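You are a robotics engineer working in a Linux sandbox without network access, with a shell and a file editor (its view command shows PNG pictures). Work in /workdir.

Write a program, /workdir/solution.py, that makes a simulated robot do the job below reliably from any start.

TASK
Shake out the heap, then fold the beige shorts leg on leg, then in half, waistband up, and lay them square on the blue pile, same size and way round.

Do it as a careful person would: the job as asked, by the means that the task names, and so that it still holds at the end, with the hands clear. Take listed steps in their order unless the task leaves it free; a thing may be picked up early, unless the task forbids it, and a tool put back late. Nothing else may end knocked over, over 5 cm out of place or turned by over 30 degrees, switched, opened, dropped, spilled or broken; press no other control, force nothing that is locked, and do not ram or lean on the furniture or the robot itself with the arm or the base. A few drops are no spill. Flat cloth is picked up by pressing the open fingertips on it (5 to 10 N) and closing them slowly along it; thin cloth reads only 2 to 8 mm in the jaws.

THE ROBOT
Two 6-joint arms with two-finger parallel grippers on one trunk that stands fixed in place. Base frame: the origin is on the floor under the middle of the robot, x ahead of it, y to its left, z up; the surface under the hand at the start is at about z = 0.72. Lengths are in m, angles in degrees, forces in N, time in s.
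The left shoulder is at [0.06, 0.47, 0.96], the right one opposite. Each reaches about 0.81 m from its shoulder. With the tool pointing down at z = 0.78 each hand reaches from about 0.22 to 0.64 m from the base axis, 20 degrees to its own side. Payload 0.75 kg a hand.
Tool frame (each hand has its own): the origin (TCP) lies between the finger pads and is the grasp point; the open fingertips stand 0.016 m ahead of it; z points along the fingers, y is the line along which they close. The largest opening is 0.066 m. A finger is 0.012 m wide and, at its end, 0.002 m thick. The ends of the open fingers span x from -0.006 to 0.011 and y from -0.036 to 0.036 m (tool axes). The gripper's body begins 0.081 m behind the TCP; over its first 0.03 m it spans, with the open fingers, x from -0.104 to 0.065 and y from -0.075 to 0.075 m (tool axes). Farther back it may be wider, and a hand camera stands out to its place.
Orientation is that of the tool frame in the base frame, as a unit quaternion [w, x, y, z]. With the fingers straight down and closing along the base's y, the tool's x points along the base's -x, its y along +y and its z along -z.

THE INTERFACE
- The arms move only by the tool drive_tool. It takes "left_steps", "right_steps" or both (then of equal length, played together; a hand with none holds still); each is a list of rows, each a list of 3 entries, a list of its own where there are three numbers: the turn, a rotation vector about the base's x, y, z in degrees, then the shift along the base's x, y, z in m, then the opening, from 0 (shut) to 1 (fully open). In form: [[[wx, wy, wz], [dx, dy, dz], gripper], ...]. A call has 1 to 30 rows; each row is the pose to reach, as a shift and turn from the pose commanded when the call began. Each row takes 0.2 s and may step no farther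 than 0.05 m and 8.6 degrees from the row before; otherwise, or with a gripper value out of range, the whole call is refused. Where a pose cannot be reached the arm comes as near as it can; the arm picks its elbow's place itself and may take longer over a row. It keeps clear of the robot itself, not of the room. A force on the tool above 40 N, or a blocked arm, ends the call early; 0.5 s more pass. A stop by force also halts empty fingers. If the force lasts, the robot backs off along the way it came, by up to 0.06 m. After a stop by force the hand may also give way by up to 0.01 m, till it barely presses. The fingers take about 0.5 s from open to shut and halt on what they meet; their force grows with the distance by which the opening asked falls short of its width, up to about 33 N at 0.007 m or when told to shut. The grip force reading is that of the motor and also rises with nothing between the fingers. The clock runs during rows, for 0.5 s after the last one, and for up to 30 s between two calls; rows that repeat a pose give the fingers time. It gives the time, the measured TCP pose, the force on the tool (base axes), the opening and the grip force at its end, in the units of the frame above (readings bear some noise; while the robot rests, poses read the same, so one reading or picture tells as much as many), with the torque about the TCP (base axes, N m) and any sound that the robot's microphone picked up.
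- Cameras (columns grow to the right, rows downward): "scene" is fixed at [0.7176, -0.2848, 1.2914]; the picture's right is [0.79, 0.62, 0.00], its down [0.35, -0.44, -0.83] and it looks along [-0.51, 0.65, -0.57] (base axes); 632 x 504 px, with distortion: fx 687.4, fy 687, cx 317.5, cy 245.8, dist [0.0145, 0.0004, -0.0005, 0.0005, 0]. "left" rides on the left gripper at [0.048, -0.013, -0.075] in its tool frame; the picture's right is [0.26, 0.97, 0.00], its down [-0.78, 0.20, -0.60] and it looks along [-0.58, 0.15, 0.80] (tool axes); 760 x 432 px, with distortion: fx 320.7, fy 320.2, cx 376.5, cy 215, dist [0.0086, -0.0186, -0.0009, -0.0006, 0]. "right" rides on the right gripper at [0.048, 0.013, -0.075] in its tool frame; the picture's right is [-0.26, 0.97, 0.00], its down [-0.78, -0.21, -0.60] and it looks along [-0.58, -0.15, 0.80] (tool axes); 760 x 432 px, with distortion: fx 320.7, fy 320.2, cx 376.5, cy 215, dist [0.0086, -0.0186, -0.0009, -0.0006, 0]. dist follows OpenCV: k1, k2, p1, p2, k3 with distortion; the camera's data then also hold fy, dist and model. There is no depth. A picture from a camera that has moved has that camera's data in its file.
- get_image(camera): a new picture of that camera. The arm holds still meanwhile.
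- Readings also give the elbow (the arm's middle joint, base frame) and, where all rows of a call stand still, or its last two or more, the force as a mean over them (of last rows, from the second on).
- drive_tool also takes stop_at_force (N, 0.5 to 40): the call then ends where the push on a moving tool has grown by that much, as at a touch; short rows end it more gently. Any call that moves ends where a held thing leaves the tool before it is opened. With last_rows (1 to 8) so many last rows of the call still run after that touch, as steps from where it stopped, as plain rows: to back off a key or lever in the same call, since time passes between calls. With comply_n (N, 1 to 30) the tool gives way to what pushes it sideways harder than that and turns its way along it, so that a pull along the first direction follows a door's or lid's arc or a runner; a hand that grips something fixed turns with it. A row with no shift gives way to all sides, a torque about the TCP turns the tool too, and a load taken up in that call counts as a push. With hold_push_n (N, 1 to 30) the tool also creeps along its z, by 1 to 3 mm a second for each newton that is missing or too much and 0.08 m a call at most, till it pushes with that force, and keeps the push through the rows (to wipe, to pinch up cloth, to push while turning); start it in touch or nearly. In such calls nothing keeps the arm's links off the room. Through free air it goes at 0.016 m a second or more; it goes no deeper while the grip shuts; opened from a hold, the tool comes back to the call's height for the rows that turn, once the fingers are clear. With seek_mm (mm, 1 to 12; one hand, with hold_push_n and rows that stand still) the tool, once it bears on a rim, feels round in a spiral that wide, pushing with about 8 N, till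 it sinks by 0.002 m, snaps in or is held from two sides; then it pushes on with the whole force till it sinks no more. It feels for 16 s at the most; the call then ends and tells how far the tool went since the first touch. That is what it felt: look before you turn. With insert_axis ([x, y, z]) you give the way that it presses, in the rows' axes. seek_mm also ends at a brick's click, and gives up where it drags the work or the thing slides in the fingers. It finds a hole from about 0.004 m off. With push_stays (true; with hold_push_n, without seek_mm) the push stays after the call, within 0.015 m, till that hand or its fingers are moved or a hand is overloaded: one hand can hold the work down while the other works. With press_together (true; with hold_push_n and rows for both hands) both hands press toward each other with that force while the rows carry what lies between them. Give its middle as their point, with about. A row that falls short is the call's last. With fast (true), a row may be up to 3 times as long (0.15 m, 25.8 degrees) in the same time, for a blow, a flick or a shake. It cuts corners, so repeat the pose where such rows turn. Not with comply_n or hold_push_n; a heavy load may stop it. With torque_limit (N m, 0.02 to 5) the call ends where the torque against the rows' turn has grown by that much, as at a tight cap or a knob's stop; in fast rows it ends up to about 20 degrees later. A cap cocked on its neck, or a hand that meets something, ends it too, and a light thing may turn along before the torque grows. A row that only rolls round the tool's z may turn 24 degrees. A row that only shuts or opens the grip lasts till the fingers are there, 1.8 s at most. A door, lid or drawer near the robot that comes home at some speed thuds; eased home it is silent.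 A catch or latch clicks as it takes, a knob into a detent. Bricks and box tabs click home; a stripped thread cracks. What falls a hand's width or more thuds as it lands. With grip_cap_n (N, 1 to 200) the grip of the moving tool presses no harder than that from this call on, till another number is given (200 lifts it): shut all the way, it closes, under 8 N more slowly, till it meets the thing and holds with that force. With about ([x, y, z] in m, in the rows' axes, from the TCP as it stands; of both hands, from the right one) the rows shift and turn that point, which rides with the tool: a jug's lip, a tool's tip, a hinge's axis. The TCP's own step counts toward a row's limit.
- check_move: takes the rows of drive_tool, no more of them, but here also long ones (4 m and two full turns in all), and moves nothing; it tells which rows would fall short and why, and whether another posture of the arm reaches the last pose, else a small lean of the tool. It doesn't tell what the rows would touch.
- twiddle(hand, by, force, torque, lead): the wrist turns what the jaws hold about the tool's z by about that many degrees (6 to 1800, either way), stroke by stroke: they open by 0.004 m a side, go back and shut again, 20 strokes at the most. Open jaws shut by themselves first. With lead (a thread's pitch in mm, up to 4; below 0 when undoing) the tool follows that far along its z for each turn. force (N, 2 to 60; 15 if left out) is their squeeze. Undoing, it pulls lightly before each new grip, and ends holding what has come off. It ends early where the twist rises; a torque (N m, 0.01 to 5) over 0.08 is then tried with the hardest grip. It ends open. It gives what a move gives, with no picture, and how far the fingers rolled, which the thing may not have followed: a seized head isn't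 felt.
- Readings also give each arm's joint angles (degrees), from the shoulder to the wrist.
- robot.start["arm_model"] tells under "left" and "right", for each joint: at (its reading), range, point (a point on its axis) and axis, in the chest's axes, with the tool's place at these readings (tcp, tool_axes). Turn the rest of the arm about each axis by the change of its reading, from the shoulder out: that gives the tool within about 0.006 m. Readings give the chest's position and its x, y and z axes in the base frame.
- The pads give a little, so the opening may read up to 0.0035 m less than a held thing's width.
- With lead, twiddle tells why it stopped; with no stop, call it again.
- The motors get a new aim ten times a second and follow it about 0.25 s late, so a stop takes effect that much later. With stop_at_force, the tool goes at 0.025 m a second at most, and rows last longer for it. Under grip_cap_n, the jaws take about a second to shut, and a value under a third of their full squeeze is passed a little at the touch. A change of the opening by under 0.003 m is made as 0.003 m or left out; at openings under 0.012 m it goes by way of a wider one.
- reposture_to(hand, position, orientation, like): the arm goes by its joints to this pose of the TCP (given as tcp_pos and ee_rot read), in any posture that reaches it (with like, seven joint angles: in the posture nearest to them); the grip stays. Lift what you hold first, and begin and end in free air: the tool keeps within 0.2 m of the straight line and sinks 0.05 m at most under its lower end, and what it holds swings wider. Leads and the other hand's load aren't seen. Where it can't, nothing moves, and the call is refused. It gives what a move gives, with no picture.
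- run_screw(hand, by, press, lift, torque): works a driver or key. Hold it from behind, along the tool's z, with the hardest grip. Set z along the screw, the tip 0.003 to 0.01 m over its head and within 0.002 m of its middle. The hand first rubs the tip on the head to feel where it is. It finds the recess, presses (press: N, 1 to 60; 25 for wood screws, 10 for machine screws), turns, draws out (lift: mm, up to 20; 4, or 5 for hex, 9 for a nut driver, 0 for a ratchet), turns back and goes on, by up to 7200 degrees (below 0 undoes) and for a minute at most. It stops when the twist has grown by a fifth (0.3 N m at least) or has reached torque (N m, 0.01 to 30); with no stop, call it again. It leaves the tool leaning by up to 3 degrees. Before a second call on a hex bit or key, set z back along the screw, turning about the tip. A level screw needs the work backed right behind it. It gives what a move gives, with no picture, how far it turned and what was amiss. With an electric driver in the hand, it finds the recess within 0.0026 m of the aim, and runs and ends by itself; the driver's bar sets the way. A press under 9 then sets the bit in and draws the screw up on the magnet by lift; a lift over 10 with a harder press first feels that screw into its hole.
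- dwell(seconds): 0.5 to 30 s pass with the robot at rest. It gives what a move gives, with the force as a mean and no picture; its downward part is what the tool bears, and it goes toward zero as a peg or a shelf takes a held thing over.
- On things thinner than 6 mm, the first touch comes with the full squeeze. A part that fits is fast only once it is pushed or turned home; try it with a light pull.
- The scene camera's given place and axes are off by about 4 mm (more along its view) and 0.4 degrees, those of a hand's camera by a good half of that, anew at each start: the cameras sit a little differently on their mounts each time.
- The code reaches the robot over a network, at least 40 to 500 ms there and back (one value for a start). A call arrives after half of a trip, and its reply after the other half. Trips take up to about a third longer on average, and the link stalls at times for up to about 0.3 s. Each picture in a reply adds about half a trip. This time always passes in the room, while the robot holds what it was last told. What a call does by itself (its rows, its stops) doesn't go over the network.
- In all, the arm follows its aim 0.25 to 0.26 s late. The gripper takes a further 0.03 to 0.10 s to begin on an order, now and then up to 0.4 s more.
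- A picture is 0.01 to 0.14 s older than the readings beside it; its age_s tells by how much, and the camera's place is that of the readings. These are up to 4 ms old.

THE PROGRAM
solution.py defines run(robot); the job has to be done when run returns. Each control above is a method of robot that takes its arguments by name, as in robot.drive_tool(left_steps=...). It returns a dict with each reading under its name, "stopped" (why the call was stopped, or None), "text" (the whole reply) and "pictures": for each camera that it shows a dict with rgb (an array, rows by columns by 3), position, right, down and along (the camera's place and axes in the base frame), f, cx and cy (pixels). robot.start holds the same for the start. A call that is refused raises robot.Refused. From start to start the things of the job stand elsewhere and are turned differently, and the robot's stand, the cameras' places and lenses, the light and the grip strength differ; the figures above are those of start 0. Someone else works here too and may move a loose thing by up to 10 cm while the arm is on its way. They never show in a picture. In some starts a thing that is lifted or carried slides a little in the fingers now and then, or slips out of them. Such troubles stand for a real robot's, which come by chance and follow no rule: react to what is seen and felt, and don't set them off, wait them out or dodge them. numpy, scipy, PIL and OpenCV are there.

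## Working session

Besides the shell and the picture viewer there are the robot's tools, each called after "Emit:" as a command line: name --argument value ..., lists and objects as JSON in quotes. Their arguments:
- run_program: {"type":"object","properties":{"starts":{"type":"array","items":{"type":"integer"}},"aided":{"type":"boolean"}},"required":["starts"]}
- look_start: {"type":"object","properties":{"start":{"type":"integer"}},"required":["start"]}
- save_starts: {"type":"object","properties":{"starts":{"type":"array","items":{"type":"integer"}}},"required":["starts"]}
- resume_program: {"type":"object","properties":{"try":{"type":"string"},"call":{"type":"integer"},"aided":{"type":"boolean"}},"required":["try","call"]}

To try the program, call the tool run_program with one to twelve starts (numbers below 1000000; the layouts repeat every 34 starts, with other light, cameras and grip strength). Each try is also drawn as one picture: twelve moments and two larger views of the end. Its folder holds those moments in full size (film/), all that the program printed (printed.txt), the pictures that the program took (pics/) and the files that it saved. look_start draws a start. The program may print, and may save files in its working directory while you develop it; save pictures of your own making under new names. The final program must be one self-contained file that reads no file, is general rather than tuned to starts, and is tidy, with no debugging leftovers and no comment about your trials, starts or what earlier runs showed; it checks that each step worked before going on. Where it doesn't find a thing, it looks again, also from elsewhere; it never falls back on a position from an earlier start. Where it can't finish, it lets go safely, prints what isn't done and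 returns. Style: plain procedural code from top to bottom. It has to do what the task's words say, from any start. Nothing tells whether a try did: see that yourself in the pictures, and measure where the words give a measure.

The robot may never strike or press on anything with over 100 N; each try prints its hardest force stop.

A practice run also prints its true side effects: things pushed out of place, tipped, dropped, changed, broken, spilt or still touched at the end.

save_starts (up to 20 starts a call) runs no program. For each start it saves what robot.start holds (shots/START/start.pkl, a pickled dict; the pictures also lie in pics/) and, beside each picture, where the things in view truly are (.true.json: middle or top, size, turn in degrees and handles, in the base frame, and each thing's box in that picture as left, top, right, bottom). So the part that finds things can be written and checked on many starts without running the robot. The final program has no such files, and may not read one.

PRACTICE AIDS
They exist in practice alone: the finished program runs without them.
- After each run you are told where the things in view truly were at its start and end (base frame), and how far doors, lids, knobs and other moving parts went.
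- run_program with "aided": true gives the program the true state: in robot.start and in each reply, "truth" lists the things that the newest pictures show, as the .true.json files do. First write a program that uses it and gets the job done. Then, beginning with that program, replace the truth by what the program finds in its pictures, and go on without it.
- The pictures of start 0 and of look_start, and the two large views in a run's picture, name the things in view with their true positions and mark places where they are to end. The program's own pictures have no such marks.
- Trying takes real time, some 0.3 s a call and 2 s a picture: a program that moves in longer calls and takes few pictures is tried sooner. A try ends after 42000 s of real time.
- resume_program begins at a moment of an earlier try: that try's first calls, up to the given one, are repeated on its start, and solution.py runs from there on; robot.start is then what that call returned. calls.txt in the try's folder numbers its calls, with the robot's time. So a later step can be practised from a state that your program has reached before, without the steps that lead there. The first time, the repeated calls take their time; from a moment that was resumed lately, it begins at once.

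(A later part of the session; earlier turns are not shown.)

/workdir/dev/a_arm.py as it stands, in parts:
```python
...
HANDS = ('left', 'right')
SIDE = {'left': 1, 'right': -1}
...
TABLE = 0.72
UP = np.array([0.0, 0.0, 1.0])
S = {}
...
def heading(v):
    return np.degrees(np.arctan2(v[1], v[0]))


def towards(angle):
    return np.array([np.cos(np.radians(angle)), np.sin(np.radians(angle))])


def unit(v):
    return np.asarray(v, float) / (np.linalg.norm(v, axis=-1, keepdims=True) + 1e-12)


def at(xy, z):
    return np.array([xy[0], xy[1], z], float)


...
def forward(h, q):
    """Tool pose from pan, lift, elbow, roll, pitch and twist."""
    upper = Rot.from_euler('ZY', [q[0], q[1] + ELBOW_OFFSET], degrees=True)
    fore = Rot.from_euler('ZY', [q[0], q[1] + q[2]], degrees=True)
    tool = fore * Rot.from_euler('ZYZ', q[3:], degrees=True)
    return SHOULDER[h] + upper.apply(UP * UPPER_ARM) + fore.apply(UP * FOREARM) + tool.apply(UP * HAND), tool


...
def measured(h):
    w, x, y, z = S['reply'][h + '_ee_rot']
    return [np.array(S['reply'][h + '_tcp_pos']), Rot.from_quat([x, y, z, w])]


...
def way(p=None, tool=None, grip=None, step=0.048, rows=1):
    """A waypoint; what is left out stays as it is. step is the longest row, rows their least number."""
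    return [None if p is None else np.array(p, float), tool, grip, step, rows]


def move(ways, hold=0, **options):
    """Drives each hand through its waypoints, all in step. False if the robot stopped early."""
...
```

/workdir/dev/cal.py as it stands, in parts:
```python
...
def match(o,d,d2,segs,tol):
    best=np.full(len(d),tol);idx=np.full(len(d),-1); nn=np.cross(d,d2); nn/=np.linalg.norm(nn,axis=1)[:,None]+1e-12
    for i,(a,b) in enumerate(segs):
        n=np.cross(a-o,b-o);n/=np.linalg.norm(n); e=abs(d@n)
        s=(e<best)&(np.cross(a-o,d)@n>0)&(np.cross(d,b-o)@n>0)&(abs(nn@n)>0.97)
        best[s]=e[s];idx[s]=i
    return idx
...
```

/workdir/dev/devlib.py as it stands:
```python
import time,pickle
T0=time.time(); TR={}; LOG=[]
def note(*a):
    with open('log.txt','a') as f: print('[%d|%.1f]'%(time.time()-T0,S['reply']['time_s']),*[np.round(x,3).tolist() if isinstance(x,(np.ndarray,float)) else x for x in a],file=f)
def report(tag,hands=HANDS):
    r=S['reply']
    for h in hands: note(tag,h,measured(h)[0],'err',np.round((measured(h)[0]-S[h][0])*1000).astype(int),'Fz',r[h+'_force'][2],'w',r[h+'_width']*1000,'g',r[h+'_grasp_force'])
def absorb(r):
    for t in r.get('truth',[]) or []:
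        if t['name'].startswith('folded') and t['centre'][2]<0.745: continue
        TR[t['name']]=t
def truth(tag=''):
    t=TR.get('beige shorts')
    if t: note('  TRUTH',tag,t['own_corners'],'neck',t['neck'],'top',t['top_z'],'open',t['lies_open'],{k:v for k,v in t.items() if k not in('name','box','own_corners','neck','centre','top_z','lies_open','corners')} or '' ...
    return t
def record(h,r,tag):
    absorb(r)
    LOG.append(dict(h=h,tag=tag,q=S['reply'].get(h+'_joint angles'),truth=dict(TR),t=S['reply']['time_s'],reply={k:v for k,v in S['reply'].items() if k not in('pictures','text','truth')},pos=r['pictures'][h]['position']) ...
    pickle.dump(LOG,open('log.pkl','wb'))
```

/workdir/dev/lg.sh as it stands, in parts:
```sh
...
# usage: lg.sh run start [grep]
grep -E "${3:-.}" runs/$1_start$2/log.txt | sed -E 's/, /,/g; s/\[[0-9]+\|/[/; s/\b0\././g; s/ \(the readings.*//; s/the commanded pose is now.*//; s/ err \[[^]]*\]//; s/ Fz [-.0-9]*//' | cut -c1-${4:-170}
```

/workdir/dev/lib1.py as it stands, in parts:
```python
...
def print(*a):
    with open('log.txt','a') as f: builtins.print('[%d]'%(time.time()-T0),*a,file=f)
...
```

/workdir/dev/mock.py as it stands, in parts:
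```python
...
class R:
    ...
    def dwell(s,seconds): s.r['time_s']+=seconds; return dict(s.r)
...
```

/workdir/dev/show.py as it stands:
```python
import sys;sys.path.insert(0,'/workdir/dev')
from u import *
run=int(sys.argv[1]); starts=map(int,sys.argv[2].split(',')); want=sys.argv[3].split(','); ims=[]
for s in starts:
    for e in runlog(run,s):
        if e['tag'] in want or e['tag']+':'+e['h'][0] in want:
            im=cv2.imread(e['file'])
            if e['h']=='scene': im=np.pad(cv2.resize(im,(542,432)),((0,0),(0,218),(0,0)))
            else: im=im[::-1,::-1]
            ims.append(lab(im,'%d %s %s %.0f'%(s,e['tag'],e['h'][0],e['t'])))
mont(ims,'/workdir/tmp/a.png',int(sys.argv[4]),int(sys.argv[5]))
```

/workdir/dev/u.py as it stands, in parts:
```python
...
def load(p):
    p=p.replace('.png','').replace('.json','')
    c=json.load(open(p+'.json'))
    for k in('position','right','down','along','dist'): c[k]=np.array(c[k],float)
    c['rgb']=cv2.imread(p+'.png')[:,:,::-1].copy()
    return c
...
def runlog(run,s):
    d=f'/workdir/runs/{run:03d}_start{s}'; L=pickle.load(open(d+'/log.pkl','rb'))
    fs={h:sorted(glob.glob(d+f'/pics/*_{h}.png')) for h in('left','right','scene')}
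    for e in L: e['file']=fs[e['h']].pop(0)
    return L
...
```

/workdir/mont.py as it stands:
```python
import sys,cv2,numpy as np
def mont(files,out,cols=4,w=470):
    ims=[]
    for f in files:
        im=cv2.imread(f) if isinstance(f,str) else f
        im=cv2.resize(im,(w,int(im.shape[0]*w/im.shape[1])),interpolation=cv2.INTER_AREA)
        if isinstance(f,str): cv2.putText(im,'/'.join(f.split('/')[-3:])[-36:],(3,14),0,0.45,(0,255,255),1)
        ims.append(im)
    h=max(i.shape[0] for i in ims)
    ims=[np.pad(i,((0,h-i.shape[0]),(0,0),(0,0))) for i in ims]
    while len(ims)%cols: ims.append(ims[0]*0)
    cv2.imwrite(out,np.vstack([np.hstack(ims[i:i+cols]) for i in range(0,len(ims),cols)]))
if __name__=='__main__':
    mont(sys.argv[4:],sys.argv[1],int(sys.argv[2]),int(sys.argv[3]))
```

```bash
cd /workdir && for s in 0 4 8 12 3 1 10 18 26 14 27 31; do echo -n "$s: "; grep -E "variant|press|half|shut|lift|cap|wiggle" runs/008_start$s/log.txt | sed -E 's/^\[[0-9]+\] //; s/ (left|right) pos \[ *[-0-9.]+ +[-0-9.]+ +([0-9.]+) *\].* w / z\2 w/; s/start [0-9]+ variant/v/; s/0\.00//; s/t=//' | tr '\n' '|'; echo; done; python3 - <<'E'
import re,glob
for s in (0,1,6,8,12,14,21,3,5,17,27):
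    o=[]
    for l in open(f'/workdir/runs/009_start{s}/log.txt'):
        m=re.match(r'\[\d+\|([\d.]+)\] (\w+) left .* w ([\d.]+) g ([\d.]+)',l)
        if m and float(m[1])<70: o.append(f'{m[2][:3]}{m[1]} {m[3]}/{m[4]}')
    print(s,' '.join(o[:8]))
E
```

```text
0: v 0|press 24.5 z0.74 w0.0599 g 0.2|shut 30.5 z0.738 w23 g 7.5|lift 31.4 z0.753 w23 g 7.7|cap28 32.6 z0.755 w2 g 33.1|cap200 33.7 z0.755 w2 g 33.1|wiggle 35.1 z0.755 w2 g 32.8|
4: v 1|press 28.1 z0.745 w0.0601 g 0.1|shut 34.1 z0.745 w3 g 14.6|lift 35.2 z0.765 w3 g 13.9|cap28 36.4 z0.765 w26 g 33.1|cap200 37.7 z0.766 w26 g 33.5|wiggle 39.1 z0.766 w26 g 32.7|
8: v 2|press 24.1 z0.742 w0.06 g 0.2|shut 26.8 z0.741 w3 g 25.0|lift 27.7 z0.759 w3 g 25.3|cap28 28.9 z0.759 w3 g 24.9|cap200 30.0 z0.76 w3 g 24.6|wiggle 31.2 z0.76 w3 g 25.0|
12: v 3|press 32.7 z0.746 w0.0597 g 0.2|shut 44.9 z0.747 w3 g 15.9|lift 45.8 z0.769 w3 g 15.9|cap28 47.0 z0.768 w27 g 33.4|cap200 48.1 z0.769 w27 g 32.8|wiggle 49.3 z0.768 w27 g 33.0|
3: v 4|press 20.9 z0.755 w0.0602 g 0.2|shut 28.9 z0.755 w32 g 8.6|lift 29.9 z0.774 w29 g 8.3|cap28 31.1 z0.774 w26 g 33.0|cap200 32.3 z0.774 w26 g 33.3|wiggle 33.5 z0.774 w26 g 32.8|
1: v 5|press 19.9 z0.743 w0.0589 g 0.1|half 21.1 z0.742 w0.0116 g 0.8|shut 22.2 z0.74 w23 g 3.7|lift 23.2 z0.767 w23 g 3.7|cap28 24.4 z0.768 w17 g 33.2|cap200 25.5 z0.768 w17 g 33.1|wiggle 26.7 z0.768 w17 g 32.8|
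10: v 0|press 18.8 z0.751 w0.0589 g 0.0|shut 21.9 z0.738 w0.0 g 17.4|lift 22.8 z0.759 w0.0 g 17.3|cap28 24.1 z0.759 w0.0 g 16.8|cap200 25.3 z0.759 w0.0 g 17.4|wiggle 26.7 z0.76 w0.0 g 17.2|
18: v 1|press 21.4 z0.74 w0.0588 g 0.1|shut 27.5 z0.739 w2 g 4.9|lift 28.6 z0.758 w2 g 4.6|cap28 29.9 z0.76 w11 g 33.0|cap200 31.2 z0.76 w11 g 32.9|wiggle 32.5 z0.762 w14 g 33.0|
26: v 2|press 24.7 z0.743 w0.0593 g 0.0|shut 30.9 z0.742 w29 g 13.3|lift 32.1 z0.762 w29 g 13.5|cap28 33.5 z0.761 w25 g 33.1|cap200 34.8 z0.761 w25 g 33.0|wiggle 36.4 z0.762 w25 g 33.2|
14: v 3|press 20.4 z0.742 w0.0589 g 0.2|shut 28.5 z0.74 w2 g 6.6|lift 29.8 z0.765 w2 g 6.4|cap28 31.1 z0.765 w14 g 33.1|cap200 32.3 z0.765 w14 g 32.9|wiggle 33.5 z0.766 w0.0 g 25.9|
27: v 4|press 18.9 z0.742 w0.059 g 0.0|shut 35.9 z0.738 w21 g 5.2|lift 36.7 z0.767 w21 g 5.6|cap28 37.9 z0.769 w15 g 33.2|cap200 39.1 z0.769 w15 g 33.2|wiggle 40.3 z0.769 w15 g 33.4|
31: v 5|press 20.0 z0.739 w0.059 g 0.1|half 21.6 z0.737 w0.0138 g 0.0|shut 22.8 z0.735 w15 g 33.4|lift 23.9 z0.768 w15 g 33.2|cap28 25.2 z0.768 w15 g 32.6|cap200 26.4 z0.768 w15 g 33.0|wiggle 27.6 z0.769 w15 g 32.8|
0 pre16.1 66.1/0.0 shu19.2 6.5/8.3 lif21.1 2.7/33.4 sha27.0 2.7/32.8 fan31.9 2.5/32.9 spr46.7 2.5/33.0 sha49.7 2.5/33.2 lai54.0 2.5/33.2
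1 pre16.0 66.1/0.1 shu19.1 3.2/32.7 lif20.5 2.3/33.3 sha26.1 2.3/33.1 fan30.8 2.3/32.2
6 pre26.0 66.0/0.1 shu33.5 3.8/3.5 lif35.8 2.5/32.9 sha42.5 2.3/32.8 fan48.4 2.3/33.0 spr67.7 2.3/33.1
8 pre15.6 66.1/0.1 shu19.1 3.4/8.1 lif20.5 3.0/7.2 sha26.2 3.0/7.6 fan30.9 3.0/7.2 spr49.0 3.0/7.4 sha53.0 3.0/7.4 lai57.9 3.0/7.0
12 pre15.8 65.9/0.0 shu19.2 5.1/6.3 lif21.1 2.7/33.1 sha26.7 2.7/32.8 fan31.4 2.7/33.0 spr45.8 2.7/33.0 sha48.8 2.7/32.7 lai52.7 2.7/32.8
14 pre17.4 66.1/0.1 shu20.6 3.2/4.3 lif22.0 2.9/4.8 sha27.7 3.2/5.1 fan32.6 2.9/4.9 spr46.9 2.9/4.4 sha50.0 2.9/4.9 lai54.4 3.5/6.1
21 pre23.5 65.9/0.0 shu27.5 3.0/7.1 lif29.2 3.0/7.1 sha35.5 3.0/7.0 fan41.1 2.9/6.6 spr60.6 3.0/6.5 sha64.9 3.0/6.6
3 pre17.2 65.9/0.0 shu20.5 7.0/17.5 lif21.9 6.1/14.6 sha27.5 4.5/32.6 fan32.0 4.2/32.8
5 pre16.6 65.9/0.1 shu19.0 3.6/22.5 lif20.4 3.4/22.1 sha26.0 2.9/21.6 fan30.3 2.9/22.3
17 pre18.4 66.0/0.0 shu21.8 2.7/25.2 lif23.2 2.7/25.4 sha28.8 2.7/25.2 fan33.3 2.5/24.7 spr49.7 2.5/24.9 sha52.5 2.5/25.5 lai57.5 2.5/24.8
27 pre15.9 65.9/0.0 shu19.5 2.3/33.5 lif20.9 2.3/33.1 sha26.2 2.1/33.5 fan30.7 2.1/33.1 spr46.2 2.1/32.7 sha48.8 2.1/33.7 lai53.7 2.1/32.9
```

```bash
cd /workdir && cat > dev/e7.py <<'E'
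def run(robot):
    S.update(robot=robot,reply=robot.start); absorb(robot.start)
    for h in HANDS: S[h]=measured(h)+[1.0]
    note('wall',time.strftime('%H:%M:%S'),list(robot.start.keys()))
    for cap in (25,200):
        move({'left':[way(S['left'][0]+0.004*UP,grip=0)]},grip_cap_n=cap); report('shut',['left'])
        move({'left':[way(S['left'][0]-0.004*UP,grip=1)]}); report('open',['left'])
    robot.dwell(seconds=12)
    note('wall',time.strftime('%H:%M:%S'))
E
cat dev/a_arm.py dev/devlib.py dev/e7.py > solution.py; head -5 runs/009_start8/calls.txt; python3 - <<'E'
import sys;sys.path.insert(0,'/workdir/dev')
from u import *
from scipy.spatial.transform import Rotation as Rot
hd=lambda v:int(np.degrees(np.arctan2(v[1],v[0])))
for v,s in enumerate([0,1,6,8,12,14,10,21,3,5,17,27]):
    L=runlog(9,s); H=[e for e in L if e['tag']=='hang']; F=[e for e in L if e['tag']=='fan']
    if not H: continue
    e=H[0];t=e['truth']['beige shorts'];o=np.array(t['own_corners']);p=np.array(e['reply']['left_tcp_pos']);q=e['reply']['left_ee_rot'];M=Rot.from_quat(q[1:]+q[:1]).as_matrix()
    f=np.array(F[0]['truth']['beige shorts']['own_corners'])-F[0]['reply']['left_tcp_pos']
    print(s,(-108,-60,-150)[v%3],'x',M[:,0].round(1),'z',M[:,2].round(1),'W2',hd(o[2]-p),(o[2]-p).round(2),'neck',hd(t['neck']-p),'H0',hd(o[0]-p),'W3',((o[3]-p)@M*1000).round(),'fan',hd(f[2]),f[2].round(2))
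E
```

```text
1 1.8 s drive_tool
2 1.9 s get_image
3 2.0 s get_image
4 3.5 s drive_tool
5 3.5 s get_image
0 -108 x [-0.5 -0.7  0.5] z [ 0.7 -0.7 -0.2] W2 -111 [-0.04 -0.11 -0.31] neck -94 H0 13 W3 [ 1.  2. 17.] fan -116 [-0.14 -0.28 -0.08]
1 -60 x [ 0.   0.3 -1. ] z [ 0.6 -0.7 -0.2] W2 144 [-0.09  0.07 -0.3 ] neck 155 H0 -126 W3 [14. -5.  3.] fan -135 [-0.19 -0.19 -0.12]
6 -150 x [0.8 0.6 0.2] z [ 0.6 -0.7 -0.2] W2 -30 [ 0.14 -0.08 -0.31] neck -5 H0 15 W3 [ 29. -16.  22.] fan -86 [ 0.02 -0.31 -0.07]
8 -108 x [-0.6 -0.7  0.5] z [ 0.7 -0.7 -0.2] W2 -18 [ 0.1  -0.03 -0.3 ] neck 22 H0 60 W3 [-37.  -6.  16.] fan -84 [ 0.03 -0.28 -0.08]
12 -60 x [-0.  -0.3  0.9] z [ 0.7 -0.7 -0.2] W2 -37 [ 0.07 -0.05 -0.32] neck -14 H0 72 W3 [-9. -1. 23.] fan -88 [ 0.01 -0.3  -0.1 ]
14 -150 x [0.8 0.6 0.2] z [ 0.6 -0.7 -0.2] W2 -48 [ 0.1  -0.12 -0.32] neck -21 H0 4 W3 [ 24. -11.  25.] fan -91 [-0.01 -0.32 -0.07]
21 -60 x [ 0.  -0.3  0.9] z [ 0.7 -0.7 -0.3] W2 -13 [ 0.15 -0.04 -0.29] neck 9 H0 29 W3 [-29. -21.  19.] fan -78 [ 0.06 -0.29 -0.09]
3 -150 x [-0.7 -0.6 -0.2] z [ 0.7 -0.7 -0.2] W2 -40 [ 0.09 -0.07 -0.07] neck -63 H0 -29 W3 [-3.  6. 31.] fan -39 [ 0.07 -0.06 -0.1 ]
5 -108 x [-0.6 -0.7  0.5] z [ 0.7 -0.7 -0.2] W2 -26 [ 0.11 -0.06 -0.07] neck -31 H0 22 W3 [-17.  -2.  33.] fan -46 [ 0.08 -0.09 -0.09]
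17 -60 x [ 0.   0.3 -1. ] z [ 0.6 -0.7 -0.2] W2 13 [ 0.09  0.02 -0.34] neck 38 H0 92 W3 [24.  9. 10.] fan -97 [-0.03 -0.24 -0.1 ]
27 -150 x [0.8 0.6 0.2] z [ 0.6 -0.7 -0.3] W2 -1 [ 0.14 -0.   -0.32] neck 28 H0 53 W3 [ 27. -25.  15.] fan -91 [-0.01 -0.29 -0.06]
```

Emit:
resume_program --try "009_start8" --call 1 --aided true

```text
start 8: the program ran to its end; ended at 19 s after 5 calls; force stops 0; side effects: none; picture: runs/010_start8/film.png
truly, at the start (base frame, m): beige shorts middle [0.449, 0.081, 0.753], its own corners (two of the hem, then the upper outer ends) [[0.403, 0.091, 0.721], [0.412, -0.039, 0.721], [0.517, -0.037, 0.726], [0.542, 0.111, 0.722]], the middle of its top edge [0.469, 0.005, 0.721], 18% lying open; folded blue shorts middle [0.391, 0.533, 0.752], turned -85.0 degrees; folded blue shorts middle [0.396, 0.54, 0.736], turned -88.0 degrees; pile board middle [0.394, 0.539, 0.724], turned -87.0 degrees; work basket middle [0.58, -0.293, 0.765], turned 5.0 degrees
truly, at the end (base frame, m): beige shorts middle [0.449, 0.081, 0.753], its own corners (two of the hem, then the upper outer ends) [[0.403, 0.091, 0.721], [0.412, -0.039, 0.721], [0.517, -0.037, 0.726], [0.542, 0.111, 0.722]], the middle of its top edge [0.469, 0.005, 0.721], 18% lying open; folded blue shorts middle [0.391, 0.533, 0.752], turned -85.0 degrees; folded blue shorts middle [0.396, 0.54, 0.736], turned -88.0 degrees; pile board middle [0.394, 0.539, 0.724], turned -87.0 degrees
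```

Emit:
resume_program --try "009_start27" --call 1 --aided true

```text
start 27: the program ran to its end; ended at 19 s after 5 calls; force stops 0; side effects: none; picture: runs/011_start27/film.png
truly, at the start (base frame, m): beige shorts middle [0.411, 0.039, 0.753], its own corners (two of the hem, then the upper outer ends) [[0.457, 0.029, 0.721], [0.448, 0.159, 0.721], [0.343, 0.157, 0.726], [0.318, 0.009, 0.722]], the middle of its top edge [0.391, 0.115, 0.721], 18% lying open; work basket middle [0.56, -0.316, 0.765], turned 7.0 degrees
truly, at the end (base frame, m): beige shorts middle [0.411, 0.039, 0.753], its own corners (two of the hem, then the upper outer ends) [[0.457, 0.029, 0.721], [0.448, 0.159, 0.721], [0.343, 0.157, 0.726], [0.318, 0.009, 0.722]], the middle of its top edge [0.391, 0.115, 0.721], 18% lying open; folded blue shorts middle [0.385, 0.529, 0.752], turned -91.0 degrees; folded blue shorts middle [0.391, 0.535, 0.736], turned -93.0 degrees; pile board middle [0.389, 0.535, 0.724], turned -92.0 degrees; work basket middle [0.56, -0.316, 0.765], turned 7.0 degrees
```

```bash
cd /workdir; ls -d runs/01*; cat runs/01*/log.txt | cut -c1-500; ls -l --time-style=full-iso runs/01*/log.txt
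```

```text
runs/010_start8
runs/011_start27
[2|1.8] wall 07:35:42 ['stopped', 'text', 'time_s', 'left_tcp_pos', 'left_ee_rot', 'left_force', 'left_torque', 'left_width', 'left_grasp_force', 'left_joint angles', 'left_elbow', 'right_tcp_pos', 'right_ee_rot', 'right_force', 'right_torque', 'right_width', 'right_grasp_force', 'right_joint angles', 'right_elbow', "left joints allow a turn about the tool's z of", "right joints allow a turn about the tool's z of", 'chest position', 'chest axes', 'truth', 'pictures', 'arm_model']
[4|3.1] shut left [0.351, 0.398, 1.123] err [-1, 1, -2] Fz -5.5 w 0.0 g 18.0
[7|4.4] open left [0.352, 0.399, 1.121] err [0, 1, 1] Fz 6.1 w 65.4 g 0.0
[10|5.7] shut left [0.351, 0.399, 1.122] err [-1, 1, -2] Fz -5.9 w 0.0 g 19.6
[11|6.4] open left [0.352, 0.399, 1.122] err [0, 1, 2] Fz 6.5 w 65.7 g 0.1
[34|6.4] wall 07:36:14
[2|1.8] wall 07:36:55 ['stopped', 'text', 'time_s', 'left_tcp_pos', 'left_ee_rot', 'left_force', 'left_torque', 'left_width', 'left_grasp_force', 'left_joint angles', 'left_elbow', 'right_tcp_pos', 'right_ee_rot', 'right_force', 'right_torque', 'right_width', 'right_grasp_force', 'right_joint angles', 'right_elbow', "left joints allow a turn about the tool's z of", "right joints allow a turn about the tool's z of", 'chest position', 'chest axes', 'truth', 'pictures', 'arm_model']
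[4|3.2] shut left [0.352, 0.401, 1.12] err [-1, 2, -1] Fz -3.5 w 24.1 g 0.1
[6|4.4] open left [0.352, 0.4, 1.12] err [-1, 1, 3] Fz 6.9 w 65.7 g 0.0
[8|5.7] shut left [0.351, 0.4, 1.121] err [-2, 1, -1] Fz -5.7 w 0.0 g 23.0
[10|6.5] open left [0.352, 0.4, 1.121] err [-2, 1, 4] Fz 2.0 w 65.7 g 0.1
[28|6.5] wall 07:37:21
-rw-r--r-- 1 agent agent 812 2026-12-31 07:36:14.210394816 +0000 runs/010_start8/log.txt
-rw-r--r-- 1 agent agent 805 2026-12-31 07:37:21.956860337 +0000 runs/011_start27/log.txt
```

```bash
cd /workdir && python3 dev/show.py 9 8,14 survey 5 380; python3 - <<'E'
import sys;sys.path.insert(0,'/workdir/dev')
from u import *
np.set_printoptions(precision=2,suppress=True,linewidth=200)
for s in [0,1,6,8,12,14,10,21,3,5,17,27]:
    L=runlog(9,s); o=[]
    for h in('left','right'):
        e=[e for e in L if e['tag']=='survey' and e['h']==h][-1]; im=cv2.GaussianBlur(cv2.imread(e['file'])[:,:,::-1],(0,0),1.5).astype(float)+1
        r,g,b=im[...,0],im[...,1],im[...,2]; G=(g>1.1*r)&(g>b)&(g>40); T=(r>1.03*g)&(b<0.85*r)&(r>80); T[:,:250]=0;T[:,520:]=0;T[300:]=0
        o+=[np.median(im[G],0).astype(int),np.percentile(np.log(r/g)[G],[5,50,95]),np.median(im[T],0).astype(int)]
    print(s,*o)
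E
```

```text
0 [103 138 127] [-0.32 -0.28 -0.2 ] [182 159 128] [108 139 124] [-0.27 -0.24 -0.17] [186 152 116]
1 [134 169 133] [-0.25 -0.19 -0.11] [222 194 138] [138 182 150] [-0.3  -0.25 -0.17] [211 189 138]
6 [116 151 120] [-0.28 -0.21 -0.14] [191 162 112] [128 176 148] [-0.35 -0.3  -0.19] [181 161 114]
8 [150 183 149] [-0.23 -0.17 -0.1 ] [243 222 188] [140 165 138] [-0.25 -0.16 -0.1 ] [193 177 145]
12 [121 162 144] [-0.31 -0.27 -0.18] [205 181 144] [116 159 139] [-0.33 -0.3  -0.21] [201 177 135]
14 [132 168 137] [-0.25 -0.21 -0.14] [206 169 117] [105 143 121] [-0.33 -0.29 -0.2 ] [169 151 113]
10 [144 179 149] [-0.27 -0.18 -0.11] [212 192 150] [152 182 153] [-0.24 -0.17 -0.11] [214 190 152]
21 [115 154 129] [-0.3  -0.25 -0.16] [217 195 147] [116 154 126] [-0.3  -0.26 -0.19] [201 174 123]
3 [137 164 135] [-0.21 -0.15 -0.1 ] [209 185 153] [172 208 175] [-0.25 -0.18 -0.1 ] [238 216 169]
5 [ 91 123  99] [-0.32 -0.27 -0.2 ] [159 140 100] [107 140 111] [-0.29 -0.26 -0.19] [182 153 104]
17 [133 170 143] [-0.26 -0.2  -0.15] [209 176 127] [164 210 182] [-0.27 -0.24 -0.17] [249 214 161]
27 [126 159 134] [-0.28 -0.19 -0.11] [203 185 156] [170 204 187] [-0.28 -0.18 -0.11] [234 215 192]
```

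View /workdir/tmp/a.png

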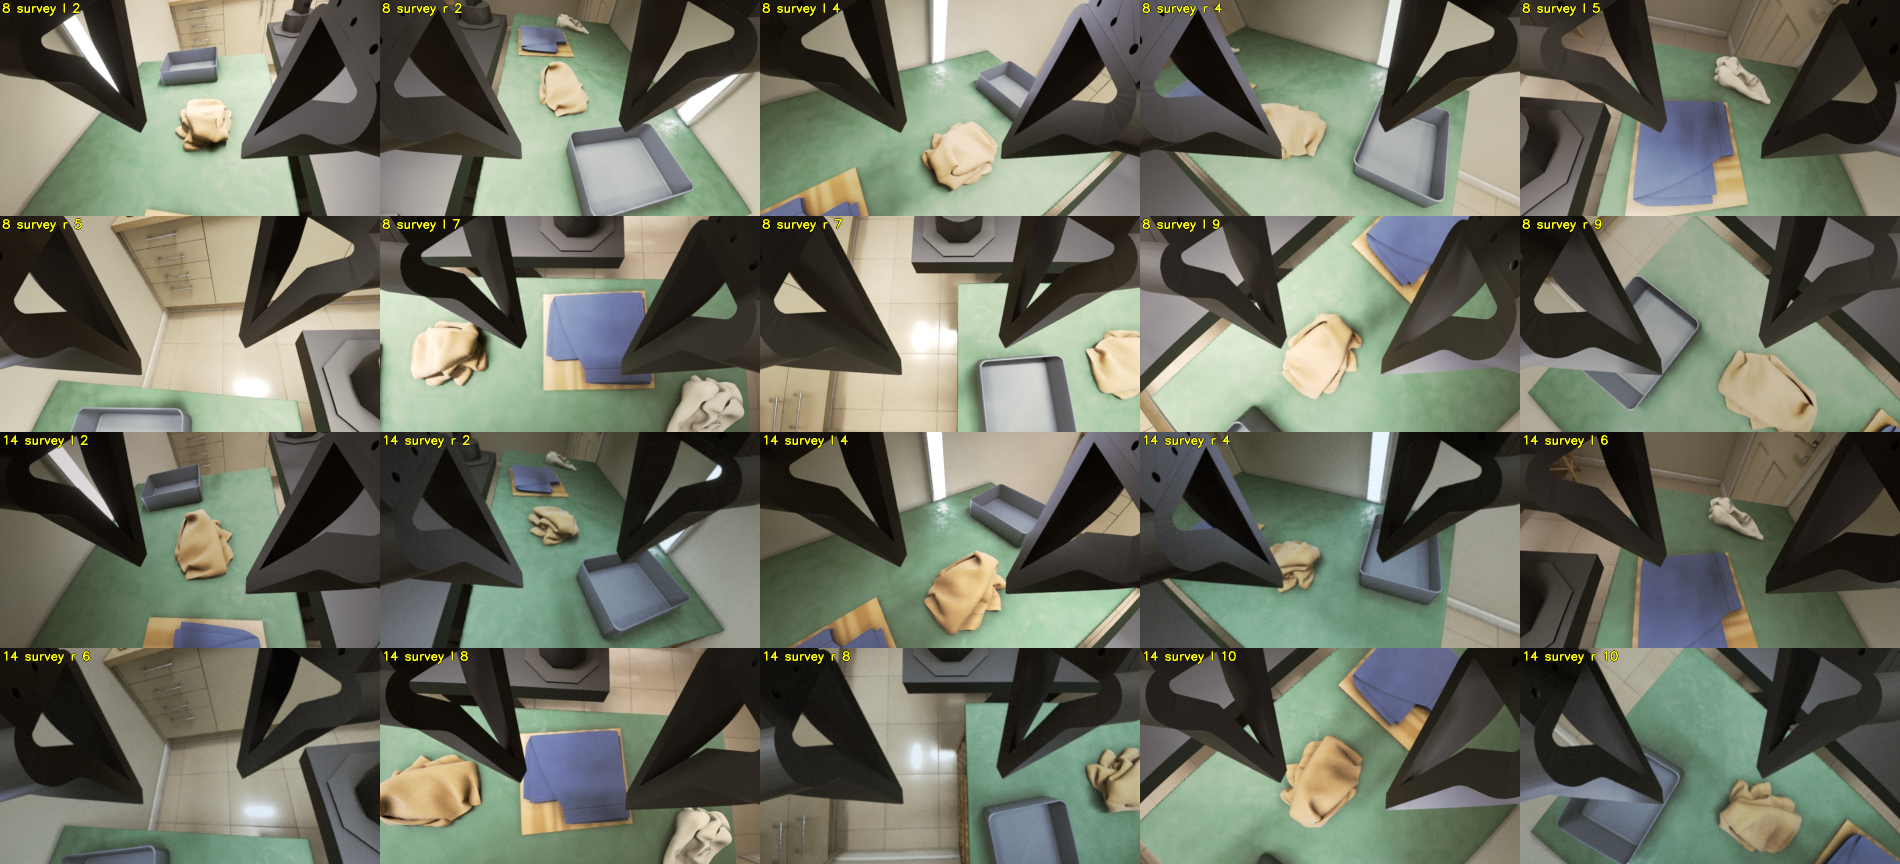

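```bash
cd /workdir && cat > dev/b_see.py <<'E'

# ---------------------------------------------------------------- cameras

def finger_mask(h, shape):
    """Pixels of a hand's picture that its own open fingers hide."""
    mask = np.zeros(shape, np.uint8)
    if h in HANDS:
        cv2.fillPoly(mask, [np.array([(0, 135), (280, 113), (280, 150), (135, 432), (0, 432)]),
                            np.array([(473, 195), (488, 167), (700, 275), (760, 290), (760, 432), (524, 432)])], 1)
        mask = cv2.dilate(mask, disc(16))
    return (mask[:, ::-1] if h == 'right' else mask) > 0


def disc(radius):
    return cv2.getStructuringElement(cv2.MORPH_ELLIPSE, (2 * int(radius) + 1,) * 2)


def make_view(h, picture):
    """A picture with its colour classes and the joint readings that go with it."""
    view = dict(picture, hand=h, place=np.array(picture['position'], float),
                axes=np.array([picture['right'], picture['down'], picture['along']], float),
                lens=np.array([[picture['f'], 0, picture['cx']], [0, picture['fy'], picture['cy']], [0, 0, 1]]),
                dist=np.array(picture['dist'], float))
    view['given'] = view['place'], view['axes']
    if h in HANDS:
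        sign = -SIDE[h]
        view['joints'] = np.array(S['reply'][h + '_joint angles'])[[0, 1, 3, 4, 5, 6]] * [sign, 1, 1, sign, 1, sign]
    r, g, b = cv2.split(cv2.GaussianBlur(np.asarray(picture['rgb'], np.float32), (0, 0), 1.0) + 3)
    kind = np.zeros(r.shape, np.uint8)
    kind[(b > 1.04 * r) & (b > 0.98 * g) & (b > 35)] = GREY_BLUE
    kind[(b > 1.3 * r) & (b > 1.2 * g) & (b > 35)] = BLUE
    kind[(r < 0.96 * g) & (b < 0.98 * g) & (r + b < 1.86 * g) & (g > 28)] = GREEN
    kind[(r > 0.99 * g) & (b < 0.93 * r) & (r > 45)] = TAN
    kind[(r > 250) & (g > 245)] = TAN
    kind[finger_mask(h, r.shape)] = HIDDEN
    view['kind'] = kind
    view['rim'] = green_rim(view)
    return view


def camera_rays(view, pixels):
    flat = cv2.undistortPoints(np.array(pixels, float).reshape(-1, 1, 2), view['lens'], view['dist']).reshape(-1, 2)
    return unit(np.c_[flat, np.ones(len(flat))])


def project(view, points):
    local = (np.asarray(points) - view['place']) @ view['axes'].T
    depth = np.maximum(local[..., 2], 1e-4)
    x, y = np.clip(local[..., 0] / depth, -9, 9), np.clip(local[..., 1] / depth, -9, 9)
    k1, k2, p1, p2, k3 = view['dist']
    r = np.minimum(x * x + y * y, 2.5)
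    gain = 1 + k1 * r + k2 * r ** 2 + k3 * r ** 3
    return np.stack([view['cx'] + view['f'] * (x * gain + 2 * p1 * x * y + p2 * (r + 2 * x * x)),
                     view['cy'] + view['fy'] * (y * gain + p1 * (r + 2 * y * y) + 2 * p2 * x * y)], -1)


def green_rim(view):
    """Rays to the borders of the table's green, and the normal of the plane each border runs in."""
    green = cv2.morphologyEx(np.uint8(view['kind'] == GREEN), cv2.MORPH_OPEN, disc(1))
    clear = cv2.erode(np.uint8(view['kind'] != HIDDEN), disc(4), borderValue=0)
    here, ahead = [np.zeros((1, 2))], [np.ones((1, 2))]
    for line in cv2.findContours(green, cv2.RETR_LIST, cv2.CHAIN_APPROX_NONE)[0]:
        line = line[:, 0]
        if len(line) > 100:
            after, before = np.roll(line, -8, 0), np.roll(line, 8, 0)
            straight = np.linalg.norm((after + before) / 2 - line, axis=1) < 1.3
            keep = straight & (clear[line[:, 1], line[:, 0]] > 0) & (np.arange(len(line)) % 5 == 0)
            along = unit(after - before)
            border = line + 0.5 * along[:, ::-1] * [-1, 1]
            here.append(border[keep])
            ahead.append((border + along)[keep])
    rays = camera_rays(view, np.vstack(here))
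    return rays, unit(np.cross(rays, camera_rays(view, np.vstack(ahead))))


def box_corners(box):
    """Corners of (x, y, length, width, yaw), anticlockwise."""
    half = np.array([[1, 1], [-1, 1], [-1, -1], [1, -1]]) * box[2:4] / 2
    return box[:2] + half[:, :1] * towards(box[4]) + half[:, 1:] * towards(box[4] + 90)


def landmarks(place, table, board):
    """The edges of table and board that border on green as seen from place: their two ends."""
    edges = []
    for box, top in ((table, TABLE), (board, TABLE + BOARD_THICKNESS)):
        if box is not None:
            corners = box_corners(box)
            for a, b in zip(corners, np.roll(corners, -1, 0)):
                z = TABLE if (place[:2] - a) @ towards(heading(b - a) - 90) > 0 else top
                edges.append([at(a, z), at(b, z)][::1 if box is table else -1])
    return np.array(edges)


def match_edges(view, place, axes, edges, tolerance):
    """For each border ray, the edge it lies on, or -1."""
    rays, normals = view['rim'][0] @ axes, view['rim'][1] @ axes
    a, b = edges[:, 0] - place, edges[:, 1] - place
    planes = unit(np.cross(a, b))
    miss = np.abs(rays @ planes.T)
    miss[(rays @ np.cross(planes, a).T < 0) | (rays @ np.cross(b, planes).T < 0) | (normals @ planes.T < 0.975)] = 9
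    return np.where(miss.min(1) < tolerance, miss.argmin(1), -1)


def edge_misses(view, place, axes, edges, match):
    planes = unit(np.cross(edges[:, 0] - place, edges[:, 1] - place))
    return (view['rim'][0][match >= 0] @ axes * planes[match[match >= 0]]).sum(1)

E
sed -i 's/^UP = np.array.*/BOARD_THICKNESS = 0.008\nUP = np.array([0.0, 0.0, 1.0])\nGREEN, TAN, BLUE, GREY_BLUE, HIDDEN = 1, 2, 3, 4, 5/' dev/a_arm.py
cat > dev/t_cal.py <<'E'
import sys;sys.path.insert(0,'/workdir/dev')
from u import *
exec(open('/workdir/dev/a_arm.py').read()); exec(open('/workdir/dev/b_see.py').read())
np.set_printoptions(precision=1,suppress=True,linewidth=220)
def V(e):
    S['reply']=e['reply']; v=make_view(e['h'],load(e['file'])); v['tag']=e['tag']; return v
def pose(v,x):
    p,A=v['given']
    if v['hand']=='scene': return p+x[:3],A@Rot.from_rotvec(np.radians(x[3:6])).as_matrix().T
    p0,R0=forward(v['hand'],v['joints']);p1,R1=forward(v['hand'],v['joints']+x[:6]); R1=R1*Rot.from_rotvec(np.radians(x[6:9])); D=(R1*R0.inv()).as_matrix()
    return p1+D@(p-p0)+R1.apply(x[9:12]),A@D.T
for s in map(int,sys.argv[1:]):
    L=runlog(9,s); b=[e for e in L if e['tag']=='survey'][-1]['truth']['pile board']; board=np.array([*b['centre'][:2],0.34,0.31,b['yaw']])
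    W=[V(e) for e in L if e['tag'] in('start','survey','heap','flat','leg','folded','end','fan','hover') and (e['h']!='scene' or e['tag']=='start')]
    hy=L[0]['truth']['beige shorts']['centre'][1]
    for name,sig in (('joint',[1,1,1,3,3,3]+[.2]*3+[.002]*3),('tool',[.3]*6+[3]*3+[.004]*3),('both',[1,1,1,3,3,3]+[3]*3+[.01]*3)):
        x0=np.r_[0.585,hy+0.2,0.8,1.5,0,np.zeros(30)];x=x0.copy(); sg=np.r_[.03,.1,.03,.1,1,sig,sig,[.004]*3,[.4]*3]; sl={'left':slice(5,17),'right':slice(17,29),'scene':slice(29,35)}
        for tol in (0.15,0.08,0.04,0.025):
            P=[pose(v,x[sl[v['hand']]]) for v in W]; M=[match_edges(v,*p,landmarks(p[0],x[:5],board),tol) for v,p in zip(W,P)]
            def parts(x):
                P=[pose(v,x[sl[v['hand']]]) for v in W]; return [edge_misses(v,*p,landmarks(p[0],x[:5],board),m) for v,p,m in zip(W,P,M)]
            f=lambda x:np.r_[np.arcsinh(np.concatenate(parts(x))/(tol/5)),(x-x0)/sg*2]
            x=least_squares(f,x,x_scale=sg,max_nfev=5).x
        r=parts(x)
        print(s,name,'table',(x[:4]*1000).round(),x[4].round(2),'rms',[np.degrees(np.abs(np.concatenate([a for a,v in zip(r,W) if v['hand']==h])).mean()).round(2) for h in sl])
        if name!='tool':
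          for h in HANDS: print('     ',h,x[sl[h]][:6],x[sl[h]][6:9],x[sl[h]][9:]*1000)
E
time python3 dev/t_cal.py 8 14 27 10
```

```text
8 joint table [ 586.  267.  801. 1476.] -0.14 rms [np.float64(0.13), np.float64(0.1), np.float64(0.16)]
      left [ 1.  -1.1  1.4 -2.9 -0.9  0.4] [-0.1 -0.2  0. ] [ 0.9 -1.5 -4.8]
      right [-0.7  0.1 -0.4  1.3  1.8 -3. ] [-0.1 -0.5 -0. ] [ 0.6  1.  -1. ]
8 tool table [ 586.  269.  803. 1480.] -0.12 rms [np.float64(0.15), np.float64(0.1), np.float64(0.16)]
8 both table [ 586.  267.  802. 1477.] -0.14 rms [np.float64(0.13), np.float64(0.09), np.float64(0.16)]
      left [ 1.  -1.1  1.5 -2.9 -1.1  0.2] [-0.1 -0.2  0.2] [ 1.7 -2.  -6.5]
      right [-0.7  0.1 -0.4  1.3  1.7 -1.5] [-0.1 -0.6 -1.5] [ 1.5  1.2 -0.8]
14 joint table [ 583.  317.  788. 1466.] 0.02 rms [np.float64(0.09), np.float64(0.1), np.float64(0.03)]
      left [-1.1  0.3 -0.4  3.2  0.2 -0. ] [-0.2 -0.1 -0. ] [-2.9  1.9  1.4]
      right [-0.5 -1.   1.3  2.9 -2.4 -0.4] [-0.   0.1 -0. ] [ 1.3  1.5 -0.4]
14 tool table [ 583.  316.  788. 1464.] 0.1 rms [np.float64(0.1), np.float64(0.14), np.float64(0.03)]
14 both table [ 583.  317.  788. 1465.] 0.02 rms [np.float64(0.09), np.float64(0.1), np.float64(0.03)]
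      left [-1.1  0.3 -0.4  3.2  0.2 -0. ] [-0.2 -0.1 -0. ] [-3.2  2.   1.9]
      right [-0.5 -1.   1.3  2.9 -2.4 -0.2] [ 0.   0.1 -0.2] [ 1.4  1.7 -0.5]
27 joint table [ 536.  270.  790. 1475.] -0.31 rms [np.float64(0.2), np.float64(0.15), np.float64(0.03)]
      left [-0.9  1.  -0.4  3.   0.5 -1.7] [ 0.1  0.  -0. ] [ 2.1  2.  -0.5]
      right [ 0.5 -0.7  0.9 -0.6 -0.8 -4.5] [ 0.1 -0.3 -0. ] [1.  0.2 2.5]
27 tool table [ 537.  269.  790. 1473.] -0.22 rms [np.float64(0.21), np.float64(0.16), np.float64(0.03)]
27 both table [ 536.  271.  789. 1475.] -0.35 rms [np.float64(0.2), np.float64(0.14), np.float64(0.04)]
      left [-0.9  1.1 -0.5  3.   0.5 -0.8] [ 0.1 -0.1 -0.8] [ 2.7  2.7 -0.6]
      right [ 0.5 -0.9  1.1 -0.6 -0.9 -2.2] [ 0.2 -0.4 -2.2] [2.  0.3 4. ]
10 joint table [ 588.  273.  804. 1486.] 0.36 rms [np.float64(0.16), np.float64(0.08), np.float64(0.08)]
      left [ 0.3  0.5 -0.3  0.8  1.9  0.2] [ 0.1 -0.1  0. ] [-3.1  2.4  2.2]
      right [ 0.8 -0.4  0.5 -2.2 -1.5 -2. ] [ 0.1 -0.3 -0. ] [-2.9 -0.9 -0.7]
10 tool table [ 587.  271.  802. 1485.] 0.26 rms [np.float64(0.17), np.float64(0.11), np.float64(0.08)]
10 both table [ 588.  273.  804. 1486.] 0.36 rms [np.float64(0.16), np.float64(0.08), np.float64(0.08)]
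      left [ 0.3  0.3 -0.6  0.8  2.4  0.1] [ 0.1 -0.   0.1] [-4.4  3.   5.3]
      right [ 0.8 -0.4  0.5 -2.2 -1.5 -1. ] [ 0.1 -0.3 -1. ] [-2.9 -0.9 -1. ]
real	1m59.401s
user	1m54.751s
sys	0m1.008s
```

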